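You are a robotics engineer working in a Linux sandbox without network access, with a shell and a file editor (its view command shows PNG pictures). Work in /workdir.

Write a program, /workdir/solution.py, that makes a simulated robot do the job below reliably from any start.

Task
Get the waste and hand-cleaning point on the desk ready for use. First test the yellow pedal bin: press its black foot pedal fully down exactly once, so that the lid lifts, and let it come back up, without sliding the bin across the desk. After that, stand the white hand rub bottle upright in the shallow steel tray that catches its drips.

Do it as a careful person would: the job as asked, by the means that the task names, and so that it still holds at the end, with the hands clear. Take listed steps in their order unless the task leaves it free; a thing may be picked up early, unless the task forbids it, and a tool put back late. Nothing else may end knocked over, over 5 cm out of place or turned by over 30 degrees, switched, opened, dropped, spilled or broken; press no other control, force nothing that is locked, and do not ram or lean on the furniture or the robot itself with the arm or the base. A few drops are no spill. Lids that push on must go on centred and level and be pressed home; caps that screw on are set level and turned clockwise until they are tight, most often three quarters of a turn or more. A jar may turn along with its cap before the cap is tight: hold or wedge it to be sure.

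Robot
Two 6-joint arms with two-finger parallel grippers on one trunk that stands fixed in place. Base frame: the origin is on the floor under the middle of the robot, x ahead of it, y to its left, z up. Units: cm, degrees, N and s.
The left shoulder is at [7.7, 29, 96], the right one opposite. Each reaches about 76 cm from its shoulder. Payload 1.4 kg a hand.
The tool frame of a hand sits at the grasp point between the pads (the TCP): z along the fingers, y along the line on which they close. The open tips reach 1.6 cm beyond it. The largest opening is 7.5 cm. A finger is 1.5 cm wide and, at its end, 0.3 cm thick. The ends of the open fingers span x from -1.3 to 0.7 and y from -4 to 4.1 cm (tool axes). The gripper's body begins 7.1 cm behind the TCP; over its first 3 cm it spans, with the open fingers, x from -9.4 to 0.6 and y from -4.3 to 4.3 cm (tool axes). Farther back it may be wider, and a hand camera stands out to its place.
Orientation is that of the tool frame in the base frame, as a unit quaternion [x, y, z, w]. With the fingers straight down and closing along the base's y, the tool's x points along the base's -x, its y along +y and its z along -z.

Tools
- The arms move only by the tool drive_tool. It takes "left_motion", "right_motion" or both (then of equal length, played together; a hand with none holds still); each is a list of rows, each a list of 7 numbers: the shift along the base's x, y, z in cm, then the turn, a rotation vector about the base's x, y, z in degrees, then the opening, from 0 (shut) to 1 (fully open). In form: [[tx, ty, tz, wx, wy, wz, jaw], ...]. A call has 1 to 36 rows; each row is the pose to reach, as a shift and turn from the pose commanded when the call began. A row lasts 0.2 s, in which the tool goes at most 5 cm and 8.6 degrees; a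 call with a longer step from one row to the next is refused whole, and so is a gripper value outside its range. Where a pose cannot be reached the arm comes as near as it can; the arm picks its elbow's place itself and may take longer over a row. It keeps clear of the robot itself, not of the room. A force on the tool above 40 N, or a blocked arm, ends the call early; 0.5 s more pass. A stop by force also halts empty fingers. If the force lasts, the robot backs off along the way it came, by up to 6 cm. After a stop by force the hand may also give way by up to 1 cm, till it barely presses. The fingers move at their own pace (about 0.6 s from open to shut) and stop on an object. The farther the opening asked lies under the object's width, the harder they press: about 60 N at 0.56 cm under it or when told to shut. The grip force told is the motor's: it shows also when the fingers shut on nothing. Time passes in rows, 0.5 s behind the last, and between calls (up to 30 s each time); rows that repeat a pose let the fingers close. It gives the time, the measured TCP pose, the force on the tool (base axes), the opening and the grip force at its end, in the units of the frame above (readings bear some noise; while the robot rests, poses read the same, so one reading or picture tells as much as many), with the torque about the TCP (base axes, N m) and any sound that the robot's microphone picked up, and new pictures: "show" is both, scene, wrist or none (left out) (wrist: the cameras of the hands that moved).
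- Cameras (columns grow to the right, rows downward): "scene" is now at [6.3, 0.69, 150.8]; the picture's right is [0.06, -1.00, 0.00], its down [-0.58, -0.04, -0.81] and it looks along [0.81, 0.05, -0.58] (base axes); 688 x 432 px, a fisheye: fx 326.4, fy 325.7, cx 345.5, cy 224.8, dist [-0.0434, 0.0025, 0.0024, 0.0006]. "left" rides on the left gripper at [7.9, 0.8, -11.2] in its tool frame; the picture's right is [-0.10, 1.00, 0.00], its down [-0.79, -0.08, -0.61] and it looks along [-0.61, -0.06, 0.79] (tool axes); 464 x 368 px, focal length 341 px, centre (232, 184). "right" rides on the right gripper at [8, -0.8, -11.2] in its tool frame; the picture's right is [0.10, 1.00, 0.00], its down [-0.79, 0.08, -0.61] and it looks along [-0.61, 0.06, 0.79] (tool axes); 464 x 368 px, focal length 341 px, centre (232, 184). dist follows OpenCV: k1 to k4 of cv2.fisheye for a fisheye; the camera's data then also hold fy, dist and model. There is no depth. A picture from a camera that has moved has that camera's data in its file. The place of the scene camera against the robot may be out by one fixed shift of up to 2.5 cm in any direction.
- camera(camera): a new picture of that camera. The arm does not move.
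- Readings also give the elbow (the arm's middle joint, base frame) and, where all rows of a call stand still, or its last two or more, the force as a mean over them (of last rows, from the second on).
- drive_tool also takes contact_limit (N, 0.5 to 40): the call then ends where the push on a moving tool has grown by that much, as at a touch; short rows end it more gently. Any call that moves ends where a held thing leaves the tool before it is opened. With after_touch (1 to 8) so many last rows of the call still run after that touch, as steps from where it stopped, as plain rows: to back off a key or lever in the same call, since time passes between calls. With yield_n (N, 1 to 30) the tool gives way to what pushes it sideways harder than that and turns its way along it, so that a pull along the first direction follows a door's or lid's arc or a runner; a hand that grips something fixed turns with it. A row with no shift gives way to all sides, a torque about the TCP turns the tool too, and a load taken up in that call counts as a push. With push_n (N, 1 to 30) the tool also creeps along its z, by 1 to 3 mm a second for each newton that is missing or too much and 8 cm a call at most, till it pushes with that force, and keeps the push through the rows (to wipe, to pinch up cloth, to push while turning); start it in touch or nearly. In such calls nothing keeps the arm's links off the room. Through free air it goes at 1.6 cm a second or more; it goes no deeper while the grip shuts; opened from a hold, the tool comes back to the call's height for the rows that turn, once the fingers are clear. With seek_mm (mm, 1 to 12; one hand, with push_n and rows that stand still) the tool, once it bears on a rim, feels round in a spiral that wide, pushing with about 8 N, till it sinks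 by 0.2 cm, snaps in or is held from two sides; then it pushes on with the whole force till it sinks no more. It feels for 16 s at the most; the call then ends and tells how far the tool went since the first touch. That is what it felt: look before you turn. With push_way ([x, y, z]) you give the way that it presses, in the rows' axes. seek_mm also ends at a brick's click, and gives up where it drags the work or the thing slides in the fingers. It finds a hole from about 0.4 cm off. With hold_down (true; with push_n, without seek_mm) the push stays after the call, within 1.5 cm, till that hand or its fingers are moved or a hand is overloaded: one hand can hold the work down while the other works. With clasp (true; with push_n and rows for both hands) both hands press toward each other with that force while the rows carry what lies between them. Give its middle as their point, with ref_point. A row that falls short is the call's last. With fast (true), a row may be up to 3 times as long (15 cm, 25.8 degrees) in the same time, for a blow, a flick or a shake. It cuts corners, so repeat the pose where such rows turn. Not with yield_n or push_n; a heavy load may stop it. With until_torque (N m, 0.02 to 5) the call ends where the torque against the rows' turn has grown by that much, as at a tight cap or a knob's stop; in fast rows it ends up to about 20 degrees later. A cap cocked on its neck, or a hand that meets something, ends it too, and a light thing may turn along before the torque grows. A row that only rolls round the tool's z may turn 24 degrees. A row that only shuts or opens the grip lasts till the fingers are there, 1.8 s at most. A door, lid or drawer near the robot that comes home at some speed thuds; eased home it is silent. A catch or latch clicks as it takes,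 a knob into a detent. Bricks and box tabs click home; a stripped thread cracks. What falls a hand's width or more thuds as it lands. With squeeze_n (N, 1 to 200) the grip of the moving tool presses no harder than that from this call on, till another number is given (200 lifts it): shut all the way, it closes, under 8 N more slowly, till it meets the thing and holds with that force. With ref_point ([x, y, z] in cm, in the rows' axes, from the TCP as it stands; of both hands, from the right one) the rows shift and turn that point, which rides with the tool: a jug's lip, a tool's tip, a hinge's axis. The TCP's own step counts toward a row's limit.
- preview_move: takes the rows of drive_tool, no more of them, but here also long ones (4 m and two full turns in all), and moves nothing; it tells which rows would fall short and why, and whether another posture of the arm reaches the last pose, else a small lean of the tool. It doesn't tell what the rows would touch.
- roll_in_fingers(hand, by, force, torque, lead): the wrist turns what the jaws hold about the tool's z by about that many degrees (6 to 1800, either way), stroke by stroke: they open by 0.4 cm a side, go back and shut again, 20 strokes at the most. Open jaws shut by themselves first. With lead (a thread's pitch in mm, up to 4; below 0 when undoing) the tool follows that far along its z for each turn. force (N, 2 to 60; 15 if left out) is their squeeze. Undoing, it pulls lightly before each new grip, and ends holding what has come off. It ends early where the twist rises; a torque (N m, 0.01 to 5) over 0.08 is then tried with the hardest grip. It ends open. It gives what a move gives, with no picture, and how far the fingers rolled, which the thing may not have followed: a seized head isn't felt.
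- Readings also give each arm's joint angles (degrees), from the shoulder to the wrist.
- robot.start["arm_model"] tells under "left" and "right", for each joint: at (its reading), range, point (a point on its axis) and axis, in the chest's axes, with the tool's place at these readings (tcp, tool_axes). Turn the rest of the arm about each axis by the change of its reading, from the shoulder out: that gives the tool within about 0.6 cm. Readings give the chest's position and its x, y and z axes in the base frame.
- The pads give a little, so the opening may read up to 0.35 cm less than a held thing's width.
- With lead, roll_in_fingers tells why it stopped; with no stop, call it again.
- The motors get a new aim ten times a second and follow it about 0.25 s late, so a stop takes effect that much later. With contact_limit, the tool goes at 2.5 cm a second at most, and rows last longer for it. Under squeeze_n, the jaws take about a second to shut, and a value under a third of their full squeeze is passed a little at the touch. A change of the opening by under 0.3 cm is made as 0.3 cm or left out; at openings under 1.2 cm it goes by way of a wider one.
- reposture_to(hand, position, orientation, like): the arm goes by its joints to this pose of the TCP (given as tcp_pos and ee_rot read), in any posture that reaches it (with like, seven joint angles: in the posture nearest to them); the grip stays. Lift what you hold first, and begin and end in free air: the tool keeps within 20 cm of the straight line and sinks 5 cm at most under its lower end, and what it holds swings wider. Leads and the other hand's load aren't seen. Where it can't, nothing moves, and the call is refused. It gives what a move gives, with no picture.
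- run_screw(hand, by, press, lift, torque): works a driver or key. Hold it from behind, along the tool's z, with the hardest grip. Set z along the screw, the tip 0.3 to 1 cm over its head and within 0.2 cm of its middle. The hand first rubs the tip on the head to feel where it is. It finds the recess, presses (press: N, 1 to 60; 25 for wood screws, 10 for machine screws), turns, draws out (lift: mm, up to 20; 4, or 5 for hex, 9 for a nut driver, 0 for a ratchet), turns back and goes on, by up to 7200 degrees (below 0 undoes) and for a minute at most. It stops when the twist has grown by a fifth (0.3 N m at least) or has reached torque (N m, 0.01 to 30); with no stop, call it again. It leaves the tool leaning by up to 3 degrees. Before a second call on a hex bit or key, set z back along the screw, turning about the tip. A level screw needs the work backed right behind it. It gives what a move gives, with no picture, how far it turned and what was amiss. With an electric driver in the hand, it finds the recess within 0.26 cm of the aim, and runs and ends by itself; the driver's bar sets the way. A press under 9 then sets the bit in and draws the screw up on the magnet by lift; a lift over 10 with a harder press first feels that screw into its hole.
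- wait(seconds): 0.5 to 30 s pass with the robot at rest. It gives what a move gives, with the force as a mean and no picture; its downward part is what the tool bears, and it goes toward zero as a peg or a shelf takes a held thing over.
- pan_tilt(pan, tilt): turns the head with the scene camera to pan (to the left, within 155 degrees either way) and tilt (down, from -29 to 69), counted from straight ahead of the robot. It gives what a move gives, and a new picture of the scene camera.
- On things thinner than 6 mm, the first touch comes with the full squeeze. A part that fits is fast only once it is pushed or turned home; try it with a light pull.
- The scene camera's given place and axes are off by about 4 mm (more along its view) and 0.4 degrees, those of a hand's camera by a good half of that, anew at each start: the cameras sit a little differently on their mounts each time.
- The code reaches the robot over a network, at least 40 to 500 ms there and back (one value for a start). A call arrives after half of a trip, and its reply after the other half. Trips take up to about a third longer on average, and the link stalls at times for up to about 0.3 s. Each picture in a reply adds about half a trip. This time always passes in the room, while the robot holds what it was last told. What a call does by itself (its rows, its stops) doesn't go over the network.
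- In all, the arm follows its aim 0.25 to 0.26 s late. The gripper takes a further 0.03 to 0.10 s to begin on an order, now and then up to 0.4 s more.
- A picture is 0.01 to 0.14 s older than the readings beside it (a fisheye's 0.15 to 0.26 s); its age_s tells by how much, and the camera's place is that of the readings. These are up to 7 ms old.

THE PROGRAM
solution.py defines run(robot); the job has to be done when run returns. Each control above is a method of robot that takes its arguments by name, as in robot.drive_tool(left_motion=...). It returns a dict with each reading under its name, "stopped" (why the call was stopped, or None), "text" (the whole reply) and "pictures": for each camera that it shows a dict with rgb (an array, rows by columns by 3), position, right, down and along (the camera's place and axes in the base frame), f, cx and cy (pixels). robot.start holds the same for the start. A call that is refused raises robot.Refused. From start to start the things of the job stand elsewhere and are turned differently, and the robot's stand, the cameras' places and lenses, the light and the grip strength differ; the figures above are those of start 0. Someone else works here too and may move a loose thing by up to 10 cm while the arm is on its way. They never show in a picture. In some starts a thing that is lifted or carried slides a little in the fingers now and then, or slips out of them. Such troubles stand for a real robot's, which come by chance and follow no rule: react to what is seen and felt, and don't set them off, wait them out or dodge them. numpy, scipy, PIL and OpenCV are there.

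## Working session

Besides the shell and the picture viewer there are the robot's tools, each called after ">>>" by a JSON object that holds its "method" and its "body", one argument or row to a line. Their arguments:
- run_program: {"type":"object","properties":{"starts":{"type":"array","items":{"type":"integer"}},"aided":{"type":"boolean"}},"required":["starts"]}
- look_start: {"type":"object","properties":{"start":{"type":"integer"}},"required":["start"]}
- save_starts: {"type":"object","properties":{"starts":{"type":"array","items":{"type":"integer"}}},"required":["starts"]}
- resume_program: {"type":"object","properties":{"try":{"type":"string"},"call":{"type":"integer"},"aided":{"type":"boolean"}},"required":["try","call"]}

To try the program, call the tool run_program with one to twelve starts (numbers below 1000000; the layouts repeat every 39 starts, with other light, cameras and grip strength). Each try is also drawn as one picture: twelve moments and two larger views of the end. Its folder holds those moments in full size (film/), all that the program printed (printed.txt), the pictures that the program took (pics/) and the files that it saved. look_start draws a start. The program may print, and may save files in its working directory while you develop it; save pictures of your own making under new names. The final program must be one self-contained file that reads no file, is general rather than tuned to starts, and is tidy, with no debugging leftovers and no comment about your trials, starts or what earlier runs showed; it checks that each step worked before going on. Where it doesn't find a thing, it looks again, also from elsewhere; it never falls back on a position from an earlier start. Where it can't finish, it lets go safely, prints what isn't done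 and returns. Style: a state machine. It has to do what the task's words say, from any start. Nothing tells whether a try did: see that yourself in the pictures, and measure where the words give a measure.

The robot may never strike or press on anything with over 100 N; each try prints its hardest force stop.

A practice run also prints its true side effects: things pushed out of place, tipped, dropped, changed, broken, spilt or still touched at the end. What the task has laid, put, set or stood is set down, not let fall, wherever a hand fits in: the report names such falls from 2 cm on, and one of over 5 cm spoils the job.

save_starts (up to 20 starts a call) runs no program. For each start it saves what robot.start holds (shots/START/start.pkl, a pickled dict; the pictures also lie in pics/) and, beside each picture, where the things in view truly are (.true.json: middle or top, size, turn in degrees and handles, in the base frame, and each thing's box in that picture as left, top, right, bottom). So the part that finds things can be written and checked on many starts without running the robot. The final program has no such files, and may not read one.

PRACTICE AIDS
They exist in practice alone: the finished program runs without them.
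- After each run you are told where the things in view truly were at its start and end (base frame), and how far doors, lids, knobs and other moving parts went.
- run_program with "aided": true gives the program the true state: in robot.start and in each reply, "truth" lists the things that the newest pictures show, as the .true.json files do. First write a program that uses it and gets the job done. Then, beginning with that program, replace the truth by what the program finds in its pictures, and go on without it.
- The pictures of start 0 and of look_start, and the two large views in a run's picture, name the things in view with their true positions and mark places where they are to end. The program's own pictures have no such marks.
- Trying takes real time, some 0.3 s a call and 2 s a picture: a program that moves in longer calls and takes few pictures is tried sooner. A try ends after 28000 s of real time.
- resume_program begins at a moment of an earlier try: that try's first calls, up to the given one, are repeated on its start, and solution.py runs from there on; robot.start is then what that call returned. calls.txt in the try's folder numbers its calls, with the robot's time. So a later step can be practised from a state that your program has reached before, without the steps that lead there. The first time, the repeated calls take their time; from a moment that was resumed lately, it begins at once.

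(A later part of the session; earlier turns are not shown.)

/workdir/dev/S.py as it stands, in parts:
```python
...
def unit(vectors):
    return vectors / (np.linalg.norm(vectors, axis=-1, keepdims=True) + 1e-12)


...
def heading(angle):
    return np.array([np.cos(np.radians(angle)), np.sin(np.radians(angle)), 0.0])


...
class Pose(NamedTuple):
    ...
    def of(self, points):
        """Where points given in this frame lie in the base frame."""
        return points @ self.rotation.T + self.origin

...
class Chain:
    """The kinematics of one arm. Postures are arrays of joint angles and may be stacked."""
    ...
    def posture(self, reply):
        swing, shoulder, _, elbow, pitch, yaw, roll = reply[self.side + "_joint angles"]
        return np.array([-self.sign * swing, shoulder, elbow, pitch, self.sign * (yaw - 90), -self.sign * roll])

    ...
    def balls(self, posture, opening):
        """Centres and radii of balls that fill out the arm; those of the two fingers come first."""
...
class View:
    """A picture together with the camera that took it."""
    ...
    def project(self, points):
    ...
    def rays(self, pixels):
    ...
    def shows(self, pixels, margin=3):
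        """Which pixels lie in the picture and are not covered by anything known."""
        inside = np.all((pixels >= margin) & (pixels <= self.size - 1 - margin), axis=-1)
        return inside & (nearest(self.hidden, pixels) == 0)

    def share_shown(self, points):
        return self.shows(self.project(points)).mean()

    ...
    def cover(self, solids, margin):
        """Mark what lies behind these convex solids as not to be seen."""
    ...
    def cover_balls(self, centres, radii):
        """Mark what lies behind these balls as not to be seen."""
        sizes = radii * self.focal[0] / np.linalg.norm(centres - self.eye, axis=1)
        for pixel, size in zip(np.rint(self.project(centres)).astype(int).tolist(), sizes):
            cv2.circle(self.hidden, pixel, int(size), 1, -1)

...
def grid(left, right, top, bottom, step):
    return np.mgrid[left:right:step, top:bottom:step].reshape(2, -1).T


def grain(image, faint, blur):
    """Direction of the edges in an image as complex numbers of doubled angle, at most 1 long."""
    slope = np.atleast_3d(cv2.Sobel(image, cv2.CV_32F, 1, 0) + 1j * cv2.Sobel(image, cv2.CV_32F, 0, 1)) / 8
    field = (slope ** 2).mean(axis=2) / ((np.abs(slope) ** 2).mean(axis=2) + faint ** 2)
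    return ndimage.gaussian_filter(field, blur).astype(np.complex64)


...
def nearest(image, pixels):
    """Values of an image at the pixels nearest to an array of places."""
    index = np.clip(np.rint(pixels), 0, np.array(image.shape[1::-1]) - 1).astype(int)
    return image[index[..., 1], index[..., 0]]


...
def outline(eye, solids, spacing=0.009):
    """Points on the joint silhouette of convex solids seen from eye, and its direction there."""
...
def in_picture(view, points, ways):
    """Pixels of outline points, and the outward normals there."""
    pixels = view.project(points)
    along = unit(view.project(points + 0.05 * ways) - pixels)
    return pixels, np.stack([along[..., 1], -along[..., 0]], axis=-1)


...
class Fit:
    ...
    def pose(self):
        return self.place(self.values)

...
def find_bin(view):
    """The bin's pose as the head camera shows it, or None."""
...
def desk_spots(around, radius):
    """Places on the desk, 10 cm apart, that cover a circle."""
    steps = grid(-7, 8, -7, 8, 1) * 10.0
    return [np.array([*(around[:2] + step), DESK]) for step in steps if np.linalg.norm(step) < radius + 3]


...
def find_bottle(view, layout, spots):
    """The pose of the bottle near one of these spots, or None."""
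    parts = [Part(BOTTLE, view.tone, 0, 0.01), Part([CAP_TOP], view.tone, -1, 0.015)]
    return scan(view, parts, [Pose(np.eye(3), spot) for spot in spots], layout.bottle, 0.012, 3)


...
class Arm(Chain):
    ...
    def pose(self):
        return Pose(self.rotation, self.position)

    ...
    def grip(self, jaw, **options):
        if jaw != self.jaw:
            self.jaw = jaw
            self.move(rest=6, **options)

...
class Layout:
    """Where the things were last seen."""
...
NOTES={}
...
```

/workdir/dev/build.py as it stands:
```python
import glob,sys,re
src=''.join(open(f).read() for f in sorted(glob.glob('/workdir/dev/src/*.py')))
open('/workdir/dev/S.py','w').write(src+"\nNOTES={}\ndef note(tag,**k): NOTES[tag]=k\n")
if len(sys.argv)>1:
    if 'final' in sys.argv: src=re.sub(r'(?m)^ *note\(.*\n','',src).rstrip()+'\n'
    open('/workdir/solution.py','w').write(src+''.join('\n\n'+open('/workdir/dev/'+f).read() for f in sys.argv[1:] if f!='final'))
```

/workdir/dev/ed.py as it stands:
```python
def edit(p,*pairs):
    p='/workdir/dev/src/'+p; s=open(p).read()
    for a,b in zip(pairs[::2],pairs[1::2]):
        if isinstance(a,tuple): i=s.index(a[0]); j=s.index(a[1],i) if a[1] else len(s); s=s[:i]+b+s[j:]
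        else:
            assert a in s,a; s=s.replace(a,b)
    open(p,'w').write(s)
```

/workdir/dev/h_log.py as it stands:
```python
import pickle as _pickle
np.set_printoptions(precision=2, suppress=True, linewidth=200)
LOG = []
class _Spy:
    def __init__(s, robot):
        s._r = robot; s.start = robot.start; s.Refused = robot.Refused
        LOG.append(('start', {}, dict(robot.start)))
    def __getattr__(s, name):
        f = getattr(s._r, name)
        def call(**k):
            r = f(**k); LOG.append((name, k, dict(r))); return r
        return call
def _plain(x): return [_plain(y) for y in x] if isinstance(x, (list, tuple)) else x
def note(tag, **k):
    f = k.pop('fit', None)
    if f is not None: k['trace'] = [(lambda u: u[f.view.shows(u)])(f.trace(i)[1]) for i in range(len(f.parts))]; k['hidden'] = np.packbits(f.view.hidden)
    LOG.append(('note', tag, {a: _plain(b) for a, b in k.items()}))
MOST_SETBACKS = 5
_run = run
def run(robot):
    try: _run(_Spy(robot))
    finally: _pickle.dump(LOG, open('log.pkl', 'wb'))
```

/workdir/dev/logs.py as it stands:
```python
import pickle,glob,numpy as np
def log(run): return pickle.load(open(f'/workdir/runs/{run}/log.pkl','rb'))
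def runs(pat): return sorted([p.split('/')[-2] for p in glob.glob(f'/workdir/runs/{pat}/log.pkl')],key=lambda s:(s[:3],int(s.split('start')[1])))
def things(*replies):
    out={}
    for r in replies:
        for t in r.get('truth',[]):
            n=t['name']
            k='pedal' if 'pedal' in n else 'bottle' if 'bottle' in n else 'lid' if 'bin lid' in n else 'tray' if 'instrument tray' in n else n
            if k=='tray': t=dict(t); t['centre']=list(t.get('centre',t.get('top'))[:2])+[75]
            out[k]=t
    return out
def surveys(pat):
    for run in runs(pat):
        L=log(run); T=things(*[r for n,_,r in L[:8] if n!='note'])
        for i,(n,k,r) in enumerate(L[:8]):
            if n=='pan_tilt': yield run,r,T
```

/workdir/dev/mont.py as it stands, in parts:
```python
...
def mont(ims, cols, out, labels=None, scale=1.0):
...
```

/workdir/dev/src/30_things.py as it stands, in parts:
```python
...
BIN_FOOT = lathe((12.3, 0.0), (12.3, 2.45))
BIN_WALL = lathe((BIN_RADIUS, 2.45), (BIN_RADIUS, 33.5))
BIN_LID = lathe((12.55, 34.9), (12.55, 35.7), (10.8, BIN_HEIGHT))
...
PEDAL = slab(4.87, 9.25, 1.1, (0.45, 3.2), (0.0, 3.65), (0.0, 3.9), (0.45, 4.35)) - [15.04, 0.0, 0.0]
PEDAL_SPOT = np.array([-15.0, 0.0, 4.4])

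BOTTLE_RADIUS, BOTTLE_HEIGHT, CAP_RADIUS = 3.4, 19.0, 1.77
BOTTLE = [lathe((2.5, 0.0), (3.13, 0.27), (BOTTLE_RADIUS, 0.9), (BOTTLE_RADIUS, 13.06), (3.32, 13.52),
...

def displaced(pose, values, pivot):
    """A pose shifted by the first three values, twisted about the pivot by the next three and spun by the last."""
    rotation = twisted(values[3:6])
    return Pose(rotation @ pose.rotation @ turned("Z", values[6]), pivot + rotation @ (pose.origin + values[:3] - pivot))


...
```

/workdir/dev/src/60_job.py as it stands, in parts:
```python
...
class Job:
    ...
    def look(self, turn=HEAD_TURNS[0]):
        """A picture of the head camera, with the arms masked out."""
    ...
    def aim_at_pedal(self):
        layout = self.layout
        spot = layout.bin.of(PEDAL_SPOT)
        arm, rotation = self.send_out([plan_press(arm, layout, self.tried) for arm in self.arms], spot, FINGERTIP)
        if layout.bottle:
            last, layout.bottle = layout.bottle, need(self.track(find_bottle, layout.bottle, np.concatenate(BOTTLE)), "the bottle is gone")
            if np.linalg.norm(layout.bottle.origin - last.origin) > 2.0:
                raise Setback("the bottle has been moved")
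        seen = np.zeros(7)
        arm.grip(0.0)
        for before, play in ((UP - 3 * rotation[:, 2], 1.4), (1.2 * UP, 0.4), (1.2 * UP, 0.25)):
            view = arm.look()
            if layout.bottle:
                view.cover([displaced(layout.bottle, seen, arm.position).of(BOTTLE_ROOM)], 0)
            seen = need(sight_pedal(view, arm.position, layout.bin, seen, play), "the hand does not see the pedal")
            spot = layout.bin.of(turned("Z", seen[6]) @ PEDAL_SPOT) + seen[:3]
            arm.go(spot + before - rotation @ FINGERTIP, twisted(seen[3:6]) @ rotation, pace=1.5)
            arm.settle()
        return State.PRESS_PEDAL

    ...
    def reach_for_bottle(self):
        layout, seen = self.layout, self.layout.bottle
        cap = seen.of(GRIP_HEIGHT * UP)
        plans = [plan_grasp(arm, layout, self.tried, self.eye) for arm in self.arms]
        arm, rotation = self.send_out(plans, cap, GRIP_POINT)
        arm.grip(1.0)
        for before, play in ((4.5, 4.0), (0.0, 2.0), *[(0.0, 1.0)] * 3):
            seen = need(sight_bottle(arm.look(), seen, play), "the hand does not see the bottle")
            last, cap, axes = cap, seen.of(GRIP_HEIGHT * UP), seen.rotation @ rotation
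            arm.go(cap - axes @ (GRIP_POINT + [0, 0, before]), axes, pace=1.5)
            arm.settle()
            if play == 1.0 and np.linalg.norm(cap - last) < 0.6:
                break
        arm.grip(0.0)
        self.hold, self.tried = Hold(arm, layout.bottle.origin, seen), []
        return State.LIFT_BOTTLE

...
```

```bash
cd /workdir/dev && cat t11.py | head -30; cat vis.py | head -20; cat > t16.py <<'EOF'
# how well does the scene camera find the gripped bottle?
from vis import *; from logs import *; import sys,t11,S
np.set_printoptions(precision=1,suppress=True)
for run in runs(sys.argv[1]):
    L=log(run); st=None; start=L[0][2]; chains=[S.Chain(start,s) for s in('left','right')]; last=start
    sv=[r for n,k,r in L if n=='note' and k=='survey']
    final=S.Pose(*map(np.array,sv[-1]['bottle'])) if sv[-1]['bottle'] else None
    if final is None: continue
    # camera z shift
    pic=[r for n,k,r in L if n=='pan_tilt'][0]['pictures']['scene']
    b=S.find_bin(S.View(pic)); shift=(75-b.origin[2])*S.UP
    out=[]
    for n,k,r in L:
        if n=='note' and k=='state': st=r['state']
        if n=='drive_tool': last=r
        if n in('camera','pan_tilt') and 'scene' in r['pictures'] and st in('SET_BOTTLE_DOWN','CARRY_BOTTLE'):
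            v=S.View(r['pictures']['scene'],shift)
            for c in chains:
                ce,ra=c.balls(c.posture(last),last[c.side+'_gripper_width']); v.cover_balls(ce,ra+1.5)
            h=0.3 if st[0]=='S' else 3.9
            lay=S.Layout(); 
            spots=[p+h*S.UP for p in S.desk_spots(final.origin+[3,-2,0],12)]
            f=S.find_bottle(v,lay,spots)
            sc=max([x[0] for x in S.NOTES['scan']['fits']],default=0)
            out.append('%s vis%.2f sc%.2f %s'%(st[0],v.share_shown(final.of(np.concatenate(S.BOTTLE))+h*S.UP),sc,(f.origin-final.origin)[:2] if f else None))
    print(run[9:],*out[-2:])
EOF
python3 build.py; python3 t16.py '01[678]*'
```

```text
from vis import *; import lib,time
from logs import *
class R: pass
known={0:([69.9,28.9],12),5:([61.2,-42.4],-137)}
def layout(s):
    T=things(dict(truth=list(lib.truth(s).values()))); P=T['pedal']; a=bearing(np.array(P['pivot'])-P['centre']); c=np.array(P['centre'])+15*heading(a); c[2]=75
    L=Layout(); L.bin=Pose(turned('Z',a),c); L.bottle=Pose(np.eye(3),np.r_[T['bottle']['centre'][:2],75])
    t,y=(T['tray']['centre'],T['tray']['yaw']) if 'tray' in T else known.get(s,(np.array(P['centre'])+[0,38,0],0))
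    L.tray=Pose(turned('Z',y),np.r_[t[:2],75]); return L
if __name__=='__main__':
  for s in range(39):
    r=R(); r.start=lib.load(s); arms=[Arm(r,h) for h in('left','right')]; L=layout(s); t=time.time()
    m,rot,a=max([(*plan_press(a,L,[]),a) for a in arms],key=lambda x:x[0]); N=NOTES['press plan '+a.side]; posts=np.r_[L.fixtures(),L.bottle_posts()]
    a.opening=0; w=route(a,a.solve(L.bin.of(PEDAL_SPOT)-9.6*rot[:,2],rot),posts); g=gap(*a.balls(between(w,2),0),posts).min()
    m2,rot,b=max([(*plan_grasp(a,L,[],np.array([5,0,149])),a) for a in arms],key=lambda x:x[0]); M=NOTES['grasp plan '+b.side]
    b.opening=7.5; w=route(b,b.solve(L.bottle.of(17.6*UP)-8*rot[:,2],rot),posts); g2=gap(*b.balls(between(w,2),7.5),posts).min()
    print(s,a.side[0],np.array(N['way']).astype(int),'%.1f %.1f el%.0f s%.0f c%.0f way%.1f'%(N['room'],N['bottle'],N['elbow'],N['sight'],N['cam'],g),'|',b.side[0],'%.1f p%.0f y%.0f way%.1f'%(m2,M['pitch'],M['yaw'],g2))
  print(time.time()-t)
from S import *
import pickle; from mont import mont
from scipy.optimize import least_squares
np.set_printoptions(precision=2,suppress=True,linewidth=200)
def draw(f,z=1,crop=None,gam=.7):
    v=f.view
    im=cv2.resize(v.rgb.astype(np.uint8)[...,::-1],None,fx=z,fy=z,interpolation=cv2.INTER_CUBIC); im=(255*(im/255.)**gam).astype(np.uint8); A=[]
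    for k in range(len(f.parts)):
        _,uv,_=f.trace(k); A.append(uv)
        for u in uv[v.shows(uv)]: cv2.circle(im,(int(round((u[0]+.5)*z-.5)),int(round((u[1]+.5)*z-.5))),1,[(0,0,255),(255,0,0),(0,200,0)][k%3],-1)
    if crop:
        c=(np.concatenate(A).mean(0)*z).astype(int); im=cv2.getRectSubPix(im,(crop[0],crop[1]),(float(c[0]),float(c[1])))
    return im
def hull_dist(f,vals,k,solids,edges):
    v=f.view; S=[f.place(vals).of(s) for s in solids]; fl=flattener(v.eye,np.concatenate(S).mean(0))
    E=fl(edges); d=[]
    for s in S:
        e=ConvexHull(fl(s)).equations; d.append((E@e[:,:2].T+e[:,2]).max(1))
    return np.min(d,0)*v.focal[0]
def solve_shape(fits,solids_of,s0,sig):
92 C vis0.25 sc0.30 None S vis0.30 sc0.28 None
97 C vis0.38 sc0.30 None S vis0.39 sc0.31 None
98 C vis0.43 sc0.31 None S vis0.44 sc0.31 None
99 C vis0.36 sc0.24 None S vis0.34 sc0.26 None
100 C vis0.43 sc0.32 None S vis0.43 sc0.21 None
101 C vis0.63 sc0.38 [0.2 0. ] S vis0.76 sc0.31 None
102 C vis0.29 sc0.22 None S vis0.30 sc0.24 None
103 C vis0.37 sc0.28 None S vis0.36 sc0.26 None
104 C vis0.34 sc0.31 None S vis0.35 sc0.24 None
105 C vis0.36 sc0.22 None S vis0.36 sc0.14 None
106 C vis0.41 sc0.39 [-1.1  0. ] S vis0.41 sc0.24 None
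107 C vis0.38 sc0.37 [-0.4  0.6] S vis0.37 sc0.27 None
108 C vis0.39 sc0.40 [-1.8 -0.2] S vis0.41 sc0.33 [-0.4 -0.1]
109 C vis0.36 sc0.25 None S vis0.35 sc0.16 None
110 C vis0.37 sc0.49 [-1.4 -0.6] S vis0.37 sc0.39 [-1.2 -0.8]
111 C vis0.41 sc0.40 [-0.8  0.2] S vis0.41 sc0.36 [-0.4  0.2]
112 C vis0.38 sc0.24 None S vis0.35 sc0.26 None
113 C vis0.28 sc0.24 None S vis0.31 sc0.16 None
114 C vis0.29 sc0.28 None S vis0.30 sc0.25 None
115 C vis0.34 sc0.28 None S vis0.33 sc0.19 None
116 C vis0.36 sc0.27 None S vis0.36 sc0.24 None
117 C vis0.41 sc0.29 None S vis0.40 sc0.30 None
118 C vis0.35 sc0.29 None S vis0.34 sc0.21 None
1119 C vis0.34 sc0.24 None S vis0.34 sc0.19 None
1120 C vis0.51 sc0.32 None S vis0.43 sc0.21 None
1121 C vis0.38 sc0.32 None S vis0.35 sc0.18 None
1122 C vis0.40 sc0.42 [-1.6  0.2] S vis0.39 sc0.39 [-0.5 -0.1]
1123 C vis0.37 sc0.24 None S vis0.38 sc0.22 None
1124 C vis0.40 sc0.46 [-0.5 -0.7] S vis0.39 sc0.39 [-1.5 -1. ]
1125 C vis0.34 sc0.31 None S vis0.33 sc0.22 None
1126 C vis0.40 sc0.28 None S vis0.39 sc0.23 None
1127 C vis0.28 sc0.25 None S vis0.26 sc0.17 None
1128 C vis0.37 sc0.40 [-1.3 -0.3] S vis0.36 sc0.33 None
1129 C vis0.20 sc0.18 None S vis0.20 sc0.23 None
1130 C vis0.29 sc0.18 None S vis0.27 sc0.21 None
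```

```bash
cd /workdir/dev && cp -r src src_bak2 && python3 - <<'EOF'
from ed import edit
edit('60_job.py',
"""        arm.grip(1.0)
        for before, play in ((4.5""","""        self.look(); note('standoff')
        arm.grip(1.0)
        for before, play in ((4.5""",
"""        arm.grip(0.0)
        self.hold, self.tried""","""        arm.grip(0.0)
        self.look(); note('gripped')
        self.hold, self.tried""")
EOF
python3 build.py h_log.py
```

```text
(no output)
```

>>> {"method": "run_program", "body": {
  "starts": [1131,1132,1133,1134,1135,1136,1137,1138,1139,1140,1141,1142]
}}

```text
start 1131: the program ran to its end; ended at 146 s after 70 calls; force stops 0; side effects: none; picture: runs/019_start1131/film.png
truly, at the start (base frame, cm): soiled waste bin pedal middle [73.6, -9.7, 78.9], turned to -0.0 degrees (shut 0.0, open 6.0); hand rub bottle middle [66.0, 3.1, 84.5], turned 83.0 degrees; instrument tray top [69.9, 28.9, 75.3], turned 12.0 degrees; instrument tray middle [69.9, 28.9, 75.9], turned 12.0 degrees
truly, at the end (base frame, cm): soiled waste bin pedal middle [73.6, -9.7, 78.9], turned to -0.0 degrees (shut 0.0, open 6.0); hand rub bottle middle [70.4, 29.0, 84.9], turned 105.0 degrees; instrument tray top [69.9, 28.9, 75.3], turned 12.0 degrees
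truly, parts that move: soiled waste bin pedal turns from 0 (shut) to 6 (open) degrees: -0 at the start, -0 to 6.5 on the way, -0 at the end; soiled waste bin lid turns from 0 (shut) to 94 (open) degrees: -0 at the start, -0 to 12.6 on the way, -0 at the end

start 1132: the program ran to its end; ended at 135 s after 66 calls; force stops 0; side effects: none; picture: runs/019_start1132/film.png
truly, at the start (base frame, cm): soiled waste bin pedal middle [63.7, -17.7, 78.9], turned to -0.0 degrees (shut 0.0, open 6.0); hand rub bottle middle [59.2, 4.9, 84.5], turned 99.0 degrees; instrument tray top [53.6, 19.1, 75.3], turned 174.0 degrees; instrument tray middle [53.6, 19.1, 75.9], turned 174.0 degrees
truly, at the end (base frame, cm): soiled waste bin pedal middle [63.7, -17.7, 78.9], turned to -0.0 degrees (shut 0.0, open 6.0); hand rub bottle middle [53.5, 18.9, 84.9], turned 113.0 degrees
truly, parts that move: soiled waste bin pedal turns from 0 (shut) to 6 (open) degrees: -0 at the start, -0 to 6.5 on the way, -0 at the end; soiled waste bin lid turns from 0 (shut) to 94 (open) degrees: -0 at the start, -0 to 20.1 on the way, -0 at the end; desk phone zero key slides from 0 (shut) to 2 (open) mm: -0 at the start, -0 to -0 on the way, -0 at the end; desk phone nine key slides from 0 (shut) to 2 (open) mm: -0 at the start, -0 to -0 on the way, -0 at the end

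start 1133: the program ran to its end; ended at 132 s after 69 calls; force stops 0; side effects: none; picture: runs/019_start1133/film.png
truly, at the start (base frame, cm): soiled waste bin pedal middle [70.4, -14.6, 78.9], turned to -0.0 degrees (shut 0.0, open 6.0); hand rub bottle middle [60.9, -3.3, 84.5], turned 56.0 degrees; instrument tray top [61.8, 14.2, 75.3], turned 143.0 degrees; instrument tray middle [61.8, 14.2, 75.9], turned 143.0 degrees
truly, at the end (base frame, cm): soiled waste bin pedal middle [70.4, -14.6, 78.9], turned to -0.0 degrees (shut 0.0, open 6.0); hand rub bottle middle [61.6, 13.8, 84.9], turned 80.0 degrees
truly, parts that move: soiled waste bin pedal turns from 0 (shut) to 6 (open) degrees: -0 at the start, -0 to 6.5 on the way, -0 at the end; soiled waste bin lid turns from 0 (shut) to 94 (open) degrees: -0 at the start, -0 to 27 on the way, -0 at the end

start 1134: the program ran to its end; ended at 127 s after 68 calls; force stops 0; side effects: none; picture: runs/019_start1134/film.png
truly, at the start (base frame, cm): soiled waste bin pedal middle [53.9, -22.7, 78.9], turned to -0.0 degrees (shut 0.0, open 6.0); hand rub bottle middle [61.6, 1.7, 84.5], turned -110.0 degrees; instrument tray top [63.9, 15.4, 75.3], turned 0.0 degrees; soiled waste bin middle [68.9, -23.2, 92.2], turned -92.0 degrees; soiled waste bin lid middle [68.8, -23.2, 111.3], turned to -0.0 degrees (shut 0.0, open 94.0)
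truly, at the end (base frame, cm): soiled waste bin pedal middle [53.9, -22.7, 78.9], turned to -0.0 degrees (shut 0.0, open 6.0); hand rub bottle middle [64.2, 15.3, 84.9], turned -96.0 degrees
truly, parts that move: soiled waste bin pedal turns from 0 (shut) to 6 (open) degrees: -0 at the start, -0 to 6.5 on the way, -0 at the end; soiled waste bin lid turns from 0 (shut) to 94 (open) degrees: -0 at the start, -0 to 41.4 on the way, -0 at the end; desk phone zero key slides from 0 (shut) to 2 (open) mm: -0 at the start, -0 to -0 on the way, -0 at the end; desk phone nine key slides from 0 (shut) to 2 (open) mm: -0 at the start, -0 to -0 on the way, -0 at the end

start 1135: the program ran to its end; ended at 144 s after 70 calls; force stops 0; side effects: none; picture: runs/019_start1135/film.png
truly, at the start (base frame, cm): soiled waste bin pedal middle [64.2, -8.0, 78.9], turned to -0.0 degrees (shut 0.0, open 6.0); hand rub bottle middle [59.4, 9.3, 84.5], turned 77.0 degrees; instrument tray top [69.1, 25.5, 75.3], turned -161.0 degrees; instrument tray middle [69.1, 25.5, 75.9], turned -161.0 degrees
truly, at the end (base frame, cm): soiled waste bin pedal middle [64.2, -8.0, 78.9], turned to -0.0 degrees (shut 0.0, open 6.0); hand rub bottle middle [69.7, 25.5, 84.9], turned 84.0 degrees; instrument tray top [69.1, 25.5, 75.3], turned -161.0 degrees
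truly, parts that move: soiled waste bin pedal turns from 0 (shut) to 6 (open) degrees: -0 at the start, -0 to 6.5 on the way, -0 at the end; soiled waste bin lid turns from 0 (shut) to 94 (open) degrees: -0 at the start, -0 to 18.4 on the way, -0 at the end; desk phone nine key slides from 0 (shut) to 2 (open) mm: -0 at the start, -0 to -0 on the way, -0 at the end

start 1136: the program ran to its end; ended at 142 s after 70 calls; force stops 0; side effects: none; picture: runs/019_start1136/film.png
truly, at the start (base frame, cm): soiled waste bin pedal middle [37.3, -68.5, 78.9], turned to -0.0 degrees (shut 0.0, open 6.0); hand rub bottle middle [38.7, -54.7, 84.5], turned -48.0 degrees; instrument tray top [61.2, -42.4, 75.3], turned -137.0 degrees; soiled waste bin lid middle [47.4, -79.5, 111.3], turned to -0.0 degrees (shut 0.0, open 94.0); soiled waste bin middle [47.5, -79.6, 92.2], turned -137.0 degrees; treatment plan sheet middle [15.1, -91.7, 75.0], its own corners [[-3.0, -90.8, 75.0], [8.3, -108.5, 75.1], [33.3, -92.5, 75.1], [22.0, -74.8, 75.0]], 100% lying open
truly, at the end (base frame, cm): soiled waste bin pedal middle [37.3, -68.5, 78.9], turned to -0.0 degrees (shut 0.0, open 6.0); hand rub bottle middle [61.4, -42.5, 84.9], turned -19.0 degrees; instrument tray top [61.2, -42.4, 75.3], turned -137.0 degrees
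truly, parts that move: soiled waste bin pedal turns from 0 (shut) to 6 (open) degrees: -0 at the start, -0 to 6.5 on the way, -0 at the end; soiled waste bin lid turns from 0 (shut) to 94 (open) degrees: -0 at the start, -0 to 19.1 on the way, -0 at the end; desk phone zero key slides from 0 (shut) to 2 (open) mm: -0 at the start, -0 to -0 on the way, -0 at the end; desk phone nine key slides from 0 (shut) to 2 (open) mm: -0 at the start, -0 to -0 on the way, -0 at the end

start 1137: the program ran to its end; ended at 121 s after 70 calls; force stops 0; side effects: none; picture: runs/019_start1137/film.png
truly, at the start (base frame, cm): soiled waste bin pedal middle [55.8, -11.8, 78.9], turned to -0.0 degrees (shut 0.0, open 6.0); hand rub bottle middle [50.4, 2.4, 84.5], turned -17.0 degrees; instrument tray middle [59.1, 33.7, 75.9], turned -58.0 degrees
truly, at the end (base frame, cm): soiled waste bin pedal middle [55.8, -11.8, 78.9], turned to -0.0 degrees (shut 0.0, open 6.0); hand rub bottle middle [59.1, 32.8, 84.9], turned 19.0 degrees
truly, parts that move: soiled waste bin pedal turns from 0 (shut) to 6 (open) degrees: -0 at the start, -0 to 6.5 on the way, -0 at the end; soiled waste bin lid turns from 0 (shut) to 94 (open) degrees: -0 at the start, -0 to 18.6 on the way, -0 at the end; desk phone zero key slides from 0 (shut) to 2 (open) mm: -0 at the start, -0 to -0 on the way, -0 at the end; desk phone nine key slides from 0 (shut) to 2 (open) mm: -0 at the start, -0 to -0 on the way, -0 at the end; cove light switch turns from -9 (shut) to 9 (open) degrees: 9 at the start, 9 to 9 on the way, 9 at the end; wall spot switch turns from -9 (shut) to 9 (open) degrees: 9 at the start, 9 to 9 on the way, 9 at the end

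start 1138: the program ran to its end; ended at 181 s after 94 calls; force stops 0; side effects: none; picture: runs/019_start1138/film.png
truly, at the start (base frame, cm): soiled waste bin pedal middle [63.1, -9.9, 78.9], turned to -0.0 degrees (shut 0.0, open 6.0); hand rub bottle middle [52.8, 7.6, 84.5], turned 85.0 degrees; instrument tray top [61.8, 32.1, 75.3], turned -121.0 degrees; instrument tray middle [61.8, 32.1, 75.9], turned -121.0 degrees
truly, at the end (base frame, cm): soiled waste bin pedal middle [63.1, -9.9, 78.9], turned to -0.0 degrees (shut 0.0, open 6.0); hand rub bottle middle [62.1, 32.3, 84.9], turned 118.0 degrees; instrument tray top [61.8, 32.1, 75.3], turned -121.0 degrees
truly, parts that move: soiled waste bin pedal turns from 0 (shut) to 6 (open) degrees: -0 at the start, -0 to 6.5 on the way, -0 at the end; soiled waste bin lid turns from 0 (shut) to 94 (open) degrees: -0 at the start, -0 to 23.2 on the way, -0 at the end; wall spot switch turns from -9 (shut) to 9 (open) degrees: 9 at the start, 9 to 9 on the way, 9 at the end
LIFT_BOTTLE: the left arm stopped: stopped in row 5 (left hand): the held thing left the tool; the commanded pose is now the measured one

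start 1139: the program ran to its end; ended at 156 s after 91 calls; force stops 0; side effects: none; picture: runs/019_start1139/film.png
truly, at the start (base frame, cm): soiled waste bin pedal middle [60.3, 36.6, 78.9], turned to -0.0 degrees (shut 0.0, open 6.0); hand rub bottle middle [37.9, 38.6, 84.5], turned 79.0 degrees; instrument tray top [44.5, 60.1, 75.3], turned -81.0 degrees; instrument tray middle [44.5, 60.1, 75.9], turned -81.0 degrees
truly, at the end (base frame, cm): soiled waste bin pedal middle [60.3, 36.6, 78.9], turned to -0.0 degrees (shut 0.0, open 6.0); hand rub bottle middle [44.8, 59.7, 84.9], turned 91.0 degrees
truly, parts that move: soiled waste bin pedal turns from 0 (shut) to 6 (open) degrees: -0 at the start, -0 to 6.5 on the way, -0 at the end; soiled waste bin lid turns from 0 (shut) to 94 (open) degrees: -0 at the start, -0 to 17.9 on the way, -0 at the end
LIFT_BOTTLE: the left arm stopped: stopped in row 5 (left hand): the held thing left the tool; the commanded pose is now the measured one

start 1140: the program ran to its end; ended at 119 s after 70 calls; force stops 0; side effects: none; picture: runs/019_start1140/film.png
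truly, at the start (base frame, cm): soiled waste bin pedal middle [59.3, -1.2, 78.9], turned to -0.0 degrees (shut 0.0, open 6.0); hand rub bottle middle [57.4, 17.2, 84.5], turned -5.0 degrees; instrument tray top [53.6, 31.2, 75.3], turned 4.0 degrees; instrument tray middle [53.6, 31.2, 75.9], turned 4.0 degrees
truly, at the end (base frame, cm): soiled waste bin pedal middle [59.3, -1.2, 78.9], turned to -0.0 degrees (shut 0.0, open 6.0); hand rub bottle middle [53.9, 31.1, 84.9], turned 8.0 degrees
truly, parts that move: soiled waste bin pedal turns from 0 (shut) to 6 (open) degrees: -0 at the start, -0 to 6.5 on the way, -0 at the end; soiled waste bin lid turns from 0 (shut) to 94 (open) degrees: -0 at the start, -0 to 24.8 on the way, -0 at the end; desk phone zero key slides from 0 (shut) to 2 (open) mm: -0 at the start, -0 to -0 on the way, -0 at the end; desk phone nine key slides from 0 (shut) to 2 (open) mm: -0 at the start, -0 to -0 on the way, -0 at the end

start 1141: the program ran to its end; ended at 124 s after 71 calls; force stops 0; side effects: none; picture: runs/019_start1141/film.png
truly, at the start (base frame, cm): soiled waste bin pedal middle [58.8, -14.1, 78.9], turned to -0.0 degrees (shut 0.0, open 6.0); hand rub bottle middle [55.0, -5.0, 84.5], turned 173.0 degrees; instrument tray top [63.1, 24.4, 75.3], turned -148.0 degrees; instrument tray middle [63.1, 24.4, 75.9], turned -148.0 degrees
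truly, at the end (base frame, cm): soiled waste bin pedal middle [58.8, -14.1, 78.9], turned to -0.0 degrees (shut 0.0, open 6.0); hand rub bottle middle [62.9, 24.1, 84.9], turned -157.0 degrees
truly, parts that move: soiled waste bin pedal turns from 0 (shut) to 6 (open) degrees: -0 at the start, -0 to 6.5 on the way, -0 at the end; soiled waste bin lid turns from 0 (shut) to 94 (open) degrees: -0 at the start, -0 to 23.3 on the way, -0 at the end

start 1142: the program ran to its end; ended at 131 s after 74 calls; force stops 0; side effects: none; picture: runs/019_start1142/film.png
truly, at the start (base frame, cm): soiled waste bin pedal middle [68.0, -18.7, 78.9], turned to -0.0 degrees (shut 0.0, open 6.0); hand rub bottle middle [63.7, -8.0, 84.5], turned 3.0 degrees; instrument tray top [64.3, 17.0, 75.3], turned 56.0 degrees; instrument tray middle [64.3, 17.0, 75.9], turned 56.0 degrees
truly, at the end (base frame, cm): soiled waste bin pedal middle [68.0, -18.7, 78.9], turned to -0.0 degrees (shut 0.0, open 6.0); hand rub bottle middle [64.2, 17.0, 84.9], turned 27.0 degrees
truly, parts that move: soiled waste bin pedal turns from 0 (shut) to 6 (open) degrees: -0 at the start, -0 to 6.5 on the way, -0 at the end; soiled waste bin lid turns from 0 (shut) to 94 (open) degrees: -0 at the start, -0 to 24.6 on the way, -0 at the end
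```

```bash
cd /workdir/dev && cat > t17.py <<'EOF'
# how well does the scene camera find the bottle at stand-off / gripped on the desk?
from vis import *; from logs import *; import sys,t11,S
np.set_printoptions(precision=1,suppress=True)
def views(run,tags):
    L=log(run); start=L[0][2]; chains=[S.Chain(start,s) for s in('left','right')]; last=start
    pic=[r for n,k,r in L if n=='pan_tilt'][0]['pictures']['scene']
    b=S.find_bin(S.View(pic)); shift=(75-b.origin[2])*S.UP
    for n,k,r in L:
        if n=='drive_tool': last=r
        if n in('camera','pan_tilt') and 'scene' in r['pictures']: pic=r['pictures']['scene']
        if n=='note' and k=='survey':
            lay=S.Layout()
            for a in('bin','bottle','tray'): setattr(lay,a,S.Pose(*map(np.array,r[a])) if r[a] else None)
            lay.view=S.View(pic,shift)
        if n=='note' and k in tags:
            v=S.View(pic,shift)
            for c in chains:
                ce,ra=c.balls(c.posture(last),last[c.side+'_gripper_width']); v.cover_balls(ce,ra+1.5)
            yield k,v,lay
if __name__=='__main__':
  ims=[]
  for run in runs(sys.argv[1]):
    out=[]
    for k,v,lay in list(views(run,('standoff','gripped')))[:2]:
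        f=S.find_bottle(v,S.Layout(),S.desk_spots(lay.bottle.origin+[3,-2,0],12))
        sc=max([x[0] for x in S.NOTES['scan']['fits']],default=0)
        g=S.find_bottle(v,lay,[]); sg=S.NOTES['scan']['fits'][0]
        out.append('%s vis%.2f sc%.2f %s last %.2f %s'%(k[0],v.share_shown(lay.bottle.of(np.concatenate(S.BOTTLE))),sc,(f.origin-lay.bottle.origin)[:2] if f else None,sg[0]/1.3,(sg[1].origin-lay.bottle.origin)[:2]))
        im=v.rgb[...,::-1].astype(np.uint8).copy(); im=cv2.resize(im,None,fx=2,fy=2,interpolation=cv2.INTER_CUBIC)
        cv2.drawContours(im,cv2.findContours(cv2.resize(v.hidden,None,fx=2,fy=2),cv2.RETR_LIST,cv2.CHAIN_APPROX_NONE)[0],-1,(255,0,255),1)
        c=2*v.project(lay.bottle.of(9*S.UP)); ims.append(cv2.getRectSubPix(im,(200,220),(float(c[0]),float(c[1]))))
    print(run[9:],*out)
  mont(ims,8,'../view/z.png')
EOF
python3 t17.py '019*'
```

```text
1131 s vis0.36 sc0.46 [-0.1 -0. ] last 0.54 [-0.1 -0. ] g vis0.30 sc0.41 [-2.5 -0.1] last 0.46 [-0.1  0. ]
1132 s vis0.30 sc0.24 None last 0.19 [-0.   0.1] g vis0.34 sc0.18 None last 0.27 [0.1 0. ]
1133 s vis0.45 sc0.54 [-0. -0.] last 0.64 [-0. -0.] g vis0.27 sc0.39 [-2.5  0.1] last 0.43 [-0.1 -0. ]
1134 s vis0.25 sc0.17 None last 0.12 [-0.1 -0. ] g vis0.36 sc0.32 None last 0.23 [-0.1 -0. ]
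1135 s vis0.25 sc0.18 None last 0.20 [0.  0.1] g vis0.25 sc0.21 None last 0.23 [-0.  -0.1]
1136 s vis0.49 sc0.55 [-0.2  0.3] last 0.54 [-0.2  0.3] g vis0.28 sc0.23 None last 0.29 [-0.2  0.3]
1137 s vis0.31 sc0.25 None last 0.34 [-0.2 -0. ] g vis0.26 sc0.22 None last 0.31 [ 0.  -0.1]
1138 s vis0.31 sc0.16 None last 0.22 [-0.2  0. ] g vis0.28 sc0.25 None last 0.25 [ 0. -0.]
1139 s vis0.33 sc0.23 None last 0.23 [-0.  -0.1] g vis0.31 sc0.28 None last 0.30 [-0.  -0.1]
1140 s vis0.26 sc0.27 None last 0.20 [0.2 0.2] g vis0.33 sc0.26 None last 0.31 [0.2 0.1]
1141 s vis0.19 sc0.21 None last 0.29 [-0.3  0. ] g vis0.25 sc0.37 [-2.5  0.2] last 0.41 [-0.3 -0. ]
1142 s vis0.16 sc0.17 None last 0.25 [-0.7  0.1] g vis0.26 sc0.28 None last 0.40 [-0.6  0.1]
```

View /workdir/view/z.png

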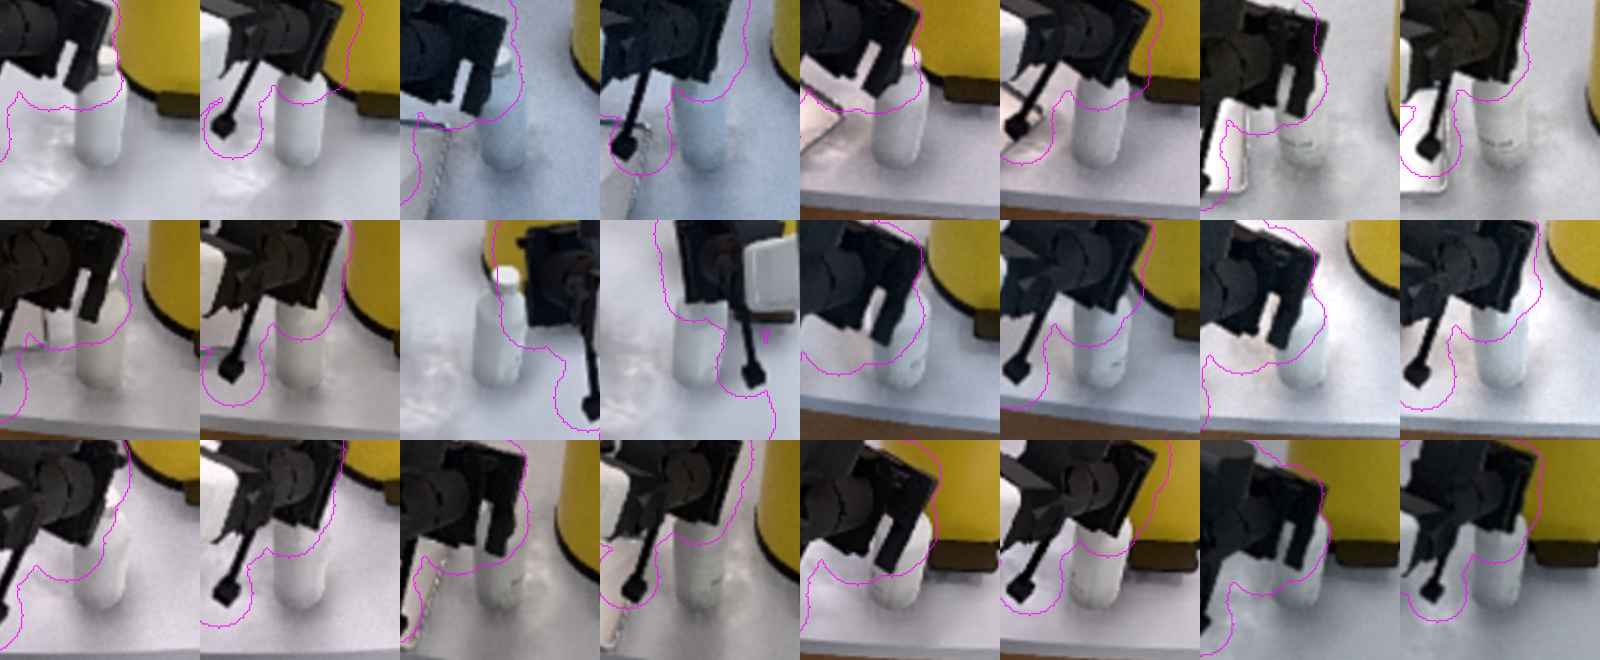

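```bash
cd /workdir/dev && cat > t18.py <<'EOF'
from t17 import *
np.set_printoptions(precision=2,suppress=True)
A,B=float(sys.argv[2]),float(sys.argv[3])
def likeness(before, now, solid, by=np.zeros(3)):
    pixels=S.grid(0,before.size[0],0,before.size[1],2)
    points=before.eye+before.rays(pixels)*np.linalg.norm(solid.mean(0)-before.eye)
    later=now.project(points+by)
    keep=before.before(solid,points)&before.shows(pixels)&now.shows(later)
    a,b=(S.nearest(v.g,p[keep]) for v,p in((before,pixels),(now,later)))
    return np.vdot(a,b).real/(np.linalg.norm(a)*np.linalg.norm(b)+1e-9),keep.sum()
for run in runs(sys.argv[1]):
    for k,v,lay in list(views(run,('standoff','gripped')))[:2]:
        for w in(v,lay.view): w.g=S.grain(w.tone,A,B)
        solid=lay.bottle.of(S.BOTTLE_ROOM)
        z,n=likeness(lay.view,v,solid)
        print(run[9:],k[0],n,'%.2f'%z,np.array([max(likeness(lay.view,v,solid,d*S.heading(a))[0] for a in range(0,360,30)) for d in(.5,1,2,3,5,8)]))
EOF
python3 t18.py '019*' 0.012 1.2
```

```text
1131 s 385 0.97 [0.95 0.81 0.61 0.48 0.36 0.22]
1131 g 351 0.91 [0.9  0.76 0.59 0.47 0.31 0.56]
1132 s 347 0.90 [0.83 0.72 0.52 0.4  0.31 0.28]
1132 g 356 0.87 [0.81 0.74 0.56 0.43 0.3  0.33]
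1133 s 419 0.95 [0.93 0.78 0.55 0.43 0.3  0.09]
1133 g 348 0.93 [0.9  0.78 0.58 0.48 0.34 0.28]
1134 s 319 0.86 [0.79 0.63 0.45 0.4  0.3  0.21]
1134 g 413 0.87 [0.81 0.65 0.49 0.43 0.28 0.23]
1135 s 314 0.94 [0.89 0.71 0.52 0.36 0.19 0.14]
1135 g 303 0.91 [0.87 0.72 0.5  0.35 0.2  0.3 ]
1136 s 394 0.94 [0.92 0.78 0.6  0.46 0.24 0.09]
1136 g 288 0.89 [0.88 0.79 0.66 0.48 0.23 0.38]
1137 s 323 0.93 [0.87 0.71 0.48 0.44 0.35 0.58]
1137 g 317 0.92 [0.85 0.69 0.42 0.3  0.2  0.28]
1138 s 310 0.86 [0.82 0.73 0.56 0.39 0.21 0.23]
1138 g 326 0.92 [0.88 0.78 0.58 0.38 0.24 0.37]
1139 s 350 0.91 [0.86 0.75 0.55 0.36 0.22 0.32]
1139 g 354 0.90 [0.85 0.73 0.5  0.35 0.19 0.26]
1140 s 317 0.94 [0.87 0.73 0.51 0.34 0.21 0.3 ]
1140 g 387 0.86 [0.81 0.69 0.46 0.34 0.23 0.3 ]
1141 s 252 0.93 [0.88 0.79 0.6  0.44 0.2  0.53]
1141 g 316 0.94 [0.88 0.78 0.54 0.42 0.24 0.28]
1142 s 238 0.89 [0.88 0.75 0.51 0.36 0.24 0.37]
1142 g 269 0.95 [0.93 0.82 0.6  0.44 0.23 0.21]
```

```bash
cd /workdir/dev && cat > t18.py <<'EOF'
from t17 import *
np.set_printoptions(precision=2,suppress=True)
def likeness(before, now, solids, by=np.zeros(3)):
    points,ways=S.outline(now.eye,solids)
    bands=[]
    for v,p in((before,points),(now,points+by)):
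        px,n=S.in_picture(v,p,ways); bands.append(px+np.arange(-4,5,2)[:,None,None]*n)
    keep=before.shows(bands[0])&now.shows(bands[1])
    a,b=(S.nearest(v.g,p[keep]) for v,p in zip((before,now),bands))
    return np.vdot(a,b).real/(np.linalg.norm(a)*np.linalg.norm(b)+1e-9),keep.sum()
def views2(run):
    L=log(run); start=L[0][2]; chains=[S.Chain(start,s) for s in('left','right')]; last=start; st=None
    pic=[r for n,k,r in L if n=='pan_tilt'][0]['pictures']['scene']
    shift=(75-[r for n,k,r in L if n=='note' and k=='survey'][0]['bin'][1][2])*S.UP
    b=S.find_bin(S.View(pic)); shift=(75-b.origin[2])*S.UP
    def mk():
        v=S.View(pic,shift)
        for c in chains:
            ce,ra=c.balls(c.posture(last),last[c.side+'_gripper_width']); v.cover_balls(ce,ra+1.5)
        v.g=S.grain(v.tone,0.012,1.2)
        return v
    for n,k,r in L:
        if n=='drive_tool': last=r
        if n=='note' and k=='state': st=r['state']
        if n=='note' and k=='survey':
            lay=S.Layout()
            for a in('bin','bottle','tray'): setattr(lay,a,S.Pose(*map(np.array,r[a])) if r[a] else None)
            lay.view=mk()
        if n in('camera','pan_tilt') and 'scene' in r['pictures']:
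            pic=r['pictures']['scene']
            if st in('AIM_AT_PEDAL','REACH_FOR_BOTTLE'): yield st[0],mk(),lay
R={}
for run in runs(sys.argv[1]):
    for k,v,lay in list(views2(run))[:3]:
        for name,solids in(('bottle',list(map(lay.bottle.of,S.BOTTLE))),('bin',list(map(lay.bin.of,[S.BIN_FOOT,S.BIN_WALL,S.BIN_LID,S.PEDAL])))):
            z,n=likeness(lay.view,v,solids)
            R.setdefault((k,name),[]).append([int(run[9:]),n,z]+[max(likeness(lay.view,v,solids,d*S.heading(a))[0] for a in range(0,360,30)) for d in(1,2,3,5,8)])
for key,r in R.items():
    r=np.array(r); print(key,len(r),'n',np.sort(r[:,1])[:6],'still',np.sort(r[:,2])[:6],r[np.argsort(r[:,2])[:3],:2].astype(int).tolist(),'moved max',r[:,3:].max(0),'med',np.median(r[:,3:],0))
EOF
python3 t18.py '01[6789]*'
```

```text
('A', 'bottle') 48 n [ 36. 119. 245. 245. 245. 245.] still [0.65 0.85 0.88 0.88 0.89 0.9 ] [[103, 36], [1138, 260], [115, 260]] moved max [0.81 0.66 0.64 0.95 0.37] med [0.68 0.44 0.36 0.26 0.22]
('A', 'bin') 48 n [359. 376. 496. 507. 511. 528.] still [0.96 0.97 0.97 0.98 0.98 0.98] [[1139, 376], [115, 511], [1131, 586]] moved max [0.96 0.9  0.83 0.7  0.54] med [0.93 0.84 0.75 0.59 0.45]
('R', 'bottle') 53 n [ 92. 100. 102. 108. 109. 112.] still [0.62 0.74 0.78 0.8  0.82 0.83] [[107, 144], [102, 92], [109, 135]] moved max [0.84 0.74 0.62 0.4  0.82] med [0.72 0.54 0.4  0.29 0.3 ]
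('R', 'bin') 53 n [361. 455. 491. 527. 547. 552.] still [0.97 0.98 0.98 0.98 0.99 0.99] [[115, 582], [1137, 776], [108, 800]] moved max [0.96 0.89 0.82 0.69 0.53] med [0.93 0.84 0.76 0.62 0.47]
```

```bash
cd /workdir/dev && python3 - <<'EOF'
from ed import edit
edit('30_things.py',
"def displaced(pose, values, pivot):",
'''def has_stayed(before, now, pose, solids):
    """Whether the edges round a thing are still best matched where it was. A hidden thing counts as unmoved."""
    points, ways = outline(now.eye, [pose.of(solid) for solid in solids])
    band = np.arange(-4, 5, 2)[:, None, None] * in_picture(now, points, ways)[1]
    shifts = np.pad(grid(-10, 11, -10, 11, 1), [(0, 0), (0, 1)])
    then, later = before.project(points) + band, now.project(points + shifts[:, None, None]) + band
    shown = before.shows(then) & now.shows(later)
    old, new = (unit((shown * nearest(grain(view.tone, 0.012, 1.2), pixels)).reshape(len(shifts), -1))
                for view, pixels in ((before, then), (now, later)))
    counts, still = shown.sum(axis=(1, 2)), len(shifts) // 2
    likeness = np.sum(old * new.conj(), axis=1).real * counts / (counts + 30)
    note('stayed', n=counts[still], still=likeness[still], best=likeness.max(), at=shifts[likeness.argmax()], far=likeness[np.abs(shifts).max(1) > 2].max())
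    return counts[still] < 80 or likeness[still] > max(likeness.max() - 0.05, 0.45)


def displaced(pose, values, pivot):''',
"PEDAL_SPOT = np.array([-15.0, 0.0, 4.4])\n","PEDAL_SPOT = np.array([-15.0, 0.0, 4.4])\nBIN = [BIN_FOOT, BIN_WALL, BIN_LID, PEDAL]\n")
EOF
python3 build.py; cat > t19.py <<'EOF'
from t17 import *
import time
np.set_printoptions(precision=2,suppress=True)
def views2(run):
    L=log(run); start=L[0][2]; chains=[S.Chain(start,s) for s in('left','right')]; last=start; st=None
    pic=[r for n,k,r in L if n=='pan_tilt'][0]['pictures']['scene']
    b=S.find_bin(S.View(pic)); shift=(75-b.origin[2])*S.UP
    def mk():
        v=S.View(pic,shift)
        for c in chains:
            ce,ra=c.balls(c.posture(last),last[c.side+'_gripper_width']); v.cover_balls(ce,ra+1.5)
        return v
    for n,k,r in L:
        if n=='drive_tool': last=r
        if n=='note' and k=='state': st=r['state']
        if n=='note' and k=='survey':
            lay=S.Layout()
            for a in('bin','bottle','tray'): setattr(lay,a,S.Pose(*map(np.array,r[a])) if r[a] else None)
            lay.view=mk()
        if n in('camera','pan_tilt') and 'scene' in r['pictures']:
            pic=r['pictures']['scene']
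            if st in('AIM_AT_PEDAL','REACH_FOR_BOTTLE','CARRY_BOTTLE','SET_BOTTLE_DOWN'): yield st[0],mk(),lay
R={}; rng=np.random.default_rng(0); t=time.time(); N=0
for run in runs(sys.argv[1]):
    for k,v,lay in views2(run):
        for name,solids in((('tray',[S.TRAY_RIM]),) if k in'CS' else (('bottle',S.BOTTLE),('bin',S.BIN))[:1+(k=='A')]):
            P=getattr(lay,name)
            if k in 'CS': v.cover(map(S.Pose(np.eye(3),P.origin+(3.9 if k=='C' else .3)*S.UP).of,S.BOTTLE),3)
            ok=S.has_stayed(lay.view,v,P,solids); r=S.NOTES['stayed']; row=[int(run[9:]),ok,r['n'],r['still'],r['still']-r['far']]
            for d in(1,2,4,10):
                by=d*S.heading(rng.uniform(0,360)); lay.view.eye=lay.view.eye+by
                row.append(S.has_stayed(lay.view,v,P._replace(origin=P.origin+by),solids)); lay.view.eye=lay.view.eye-by
            R.setdefault((k,name),[]).append(row); N+=5
for key,r in R.items():
    r=np.array(r,float); print(key,len(r),'false alarms',r[r[:,1]==0,0],'n',np.sort(r[:,2])[:4],'still',np.sort(r[:,3])[:5],'lead',np.sort(r[:,4])[:4],'missed',r[:,5:].sum(0))
print((time.time()-t)/N)
EOF
python3 t19.py '01[56789]*'
```

```text
('A', 'bottle') 63 false alarms [] n [ 36. 119. 245. 245.] still [0.35 0.72 0.76 0.77 0.78] lead [-0.02  0.38  0.39  0.4 ] missed [1. 1. 1. 0.]
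('A', 'bin') 63 false alarms [] n [359. 376. 496. 507.] still [0.89 0.91 0.92 0.93 0.93] lead [0.17 0.18 0.18 0.19] missed [17.  0.  0.  0.]
('R', 'bottle') 76 false alarms [] n [ 92. 100. 102. 103.] still [0.51 0.56 0.63 0.64 0.66] lead [0.22 0.22 0.23 0.24] missed [ 3.  2. 10. 23.]
('C', 'tray') 59 false alarms [114.] n [170. 177. 179. 182.] still [0.39 0.49 0.52 0.52 0.56] lead [0.04 0.1  0.13 0.13] missed [9. 0. 0. 8.]
('S', 'tray') 59 false alarms [] n [149. 152. 162. 162.] still [0.45 0.47 0.5  0.51 0.57] lead [0.01 0.11 0.12 0.13] missed [6. 0. 0. 9.]
0.09751805916428566
```

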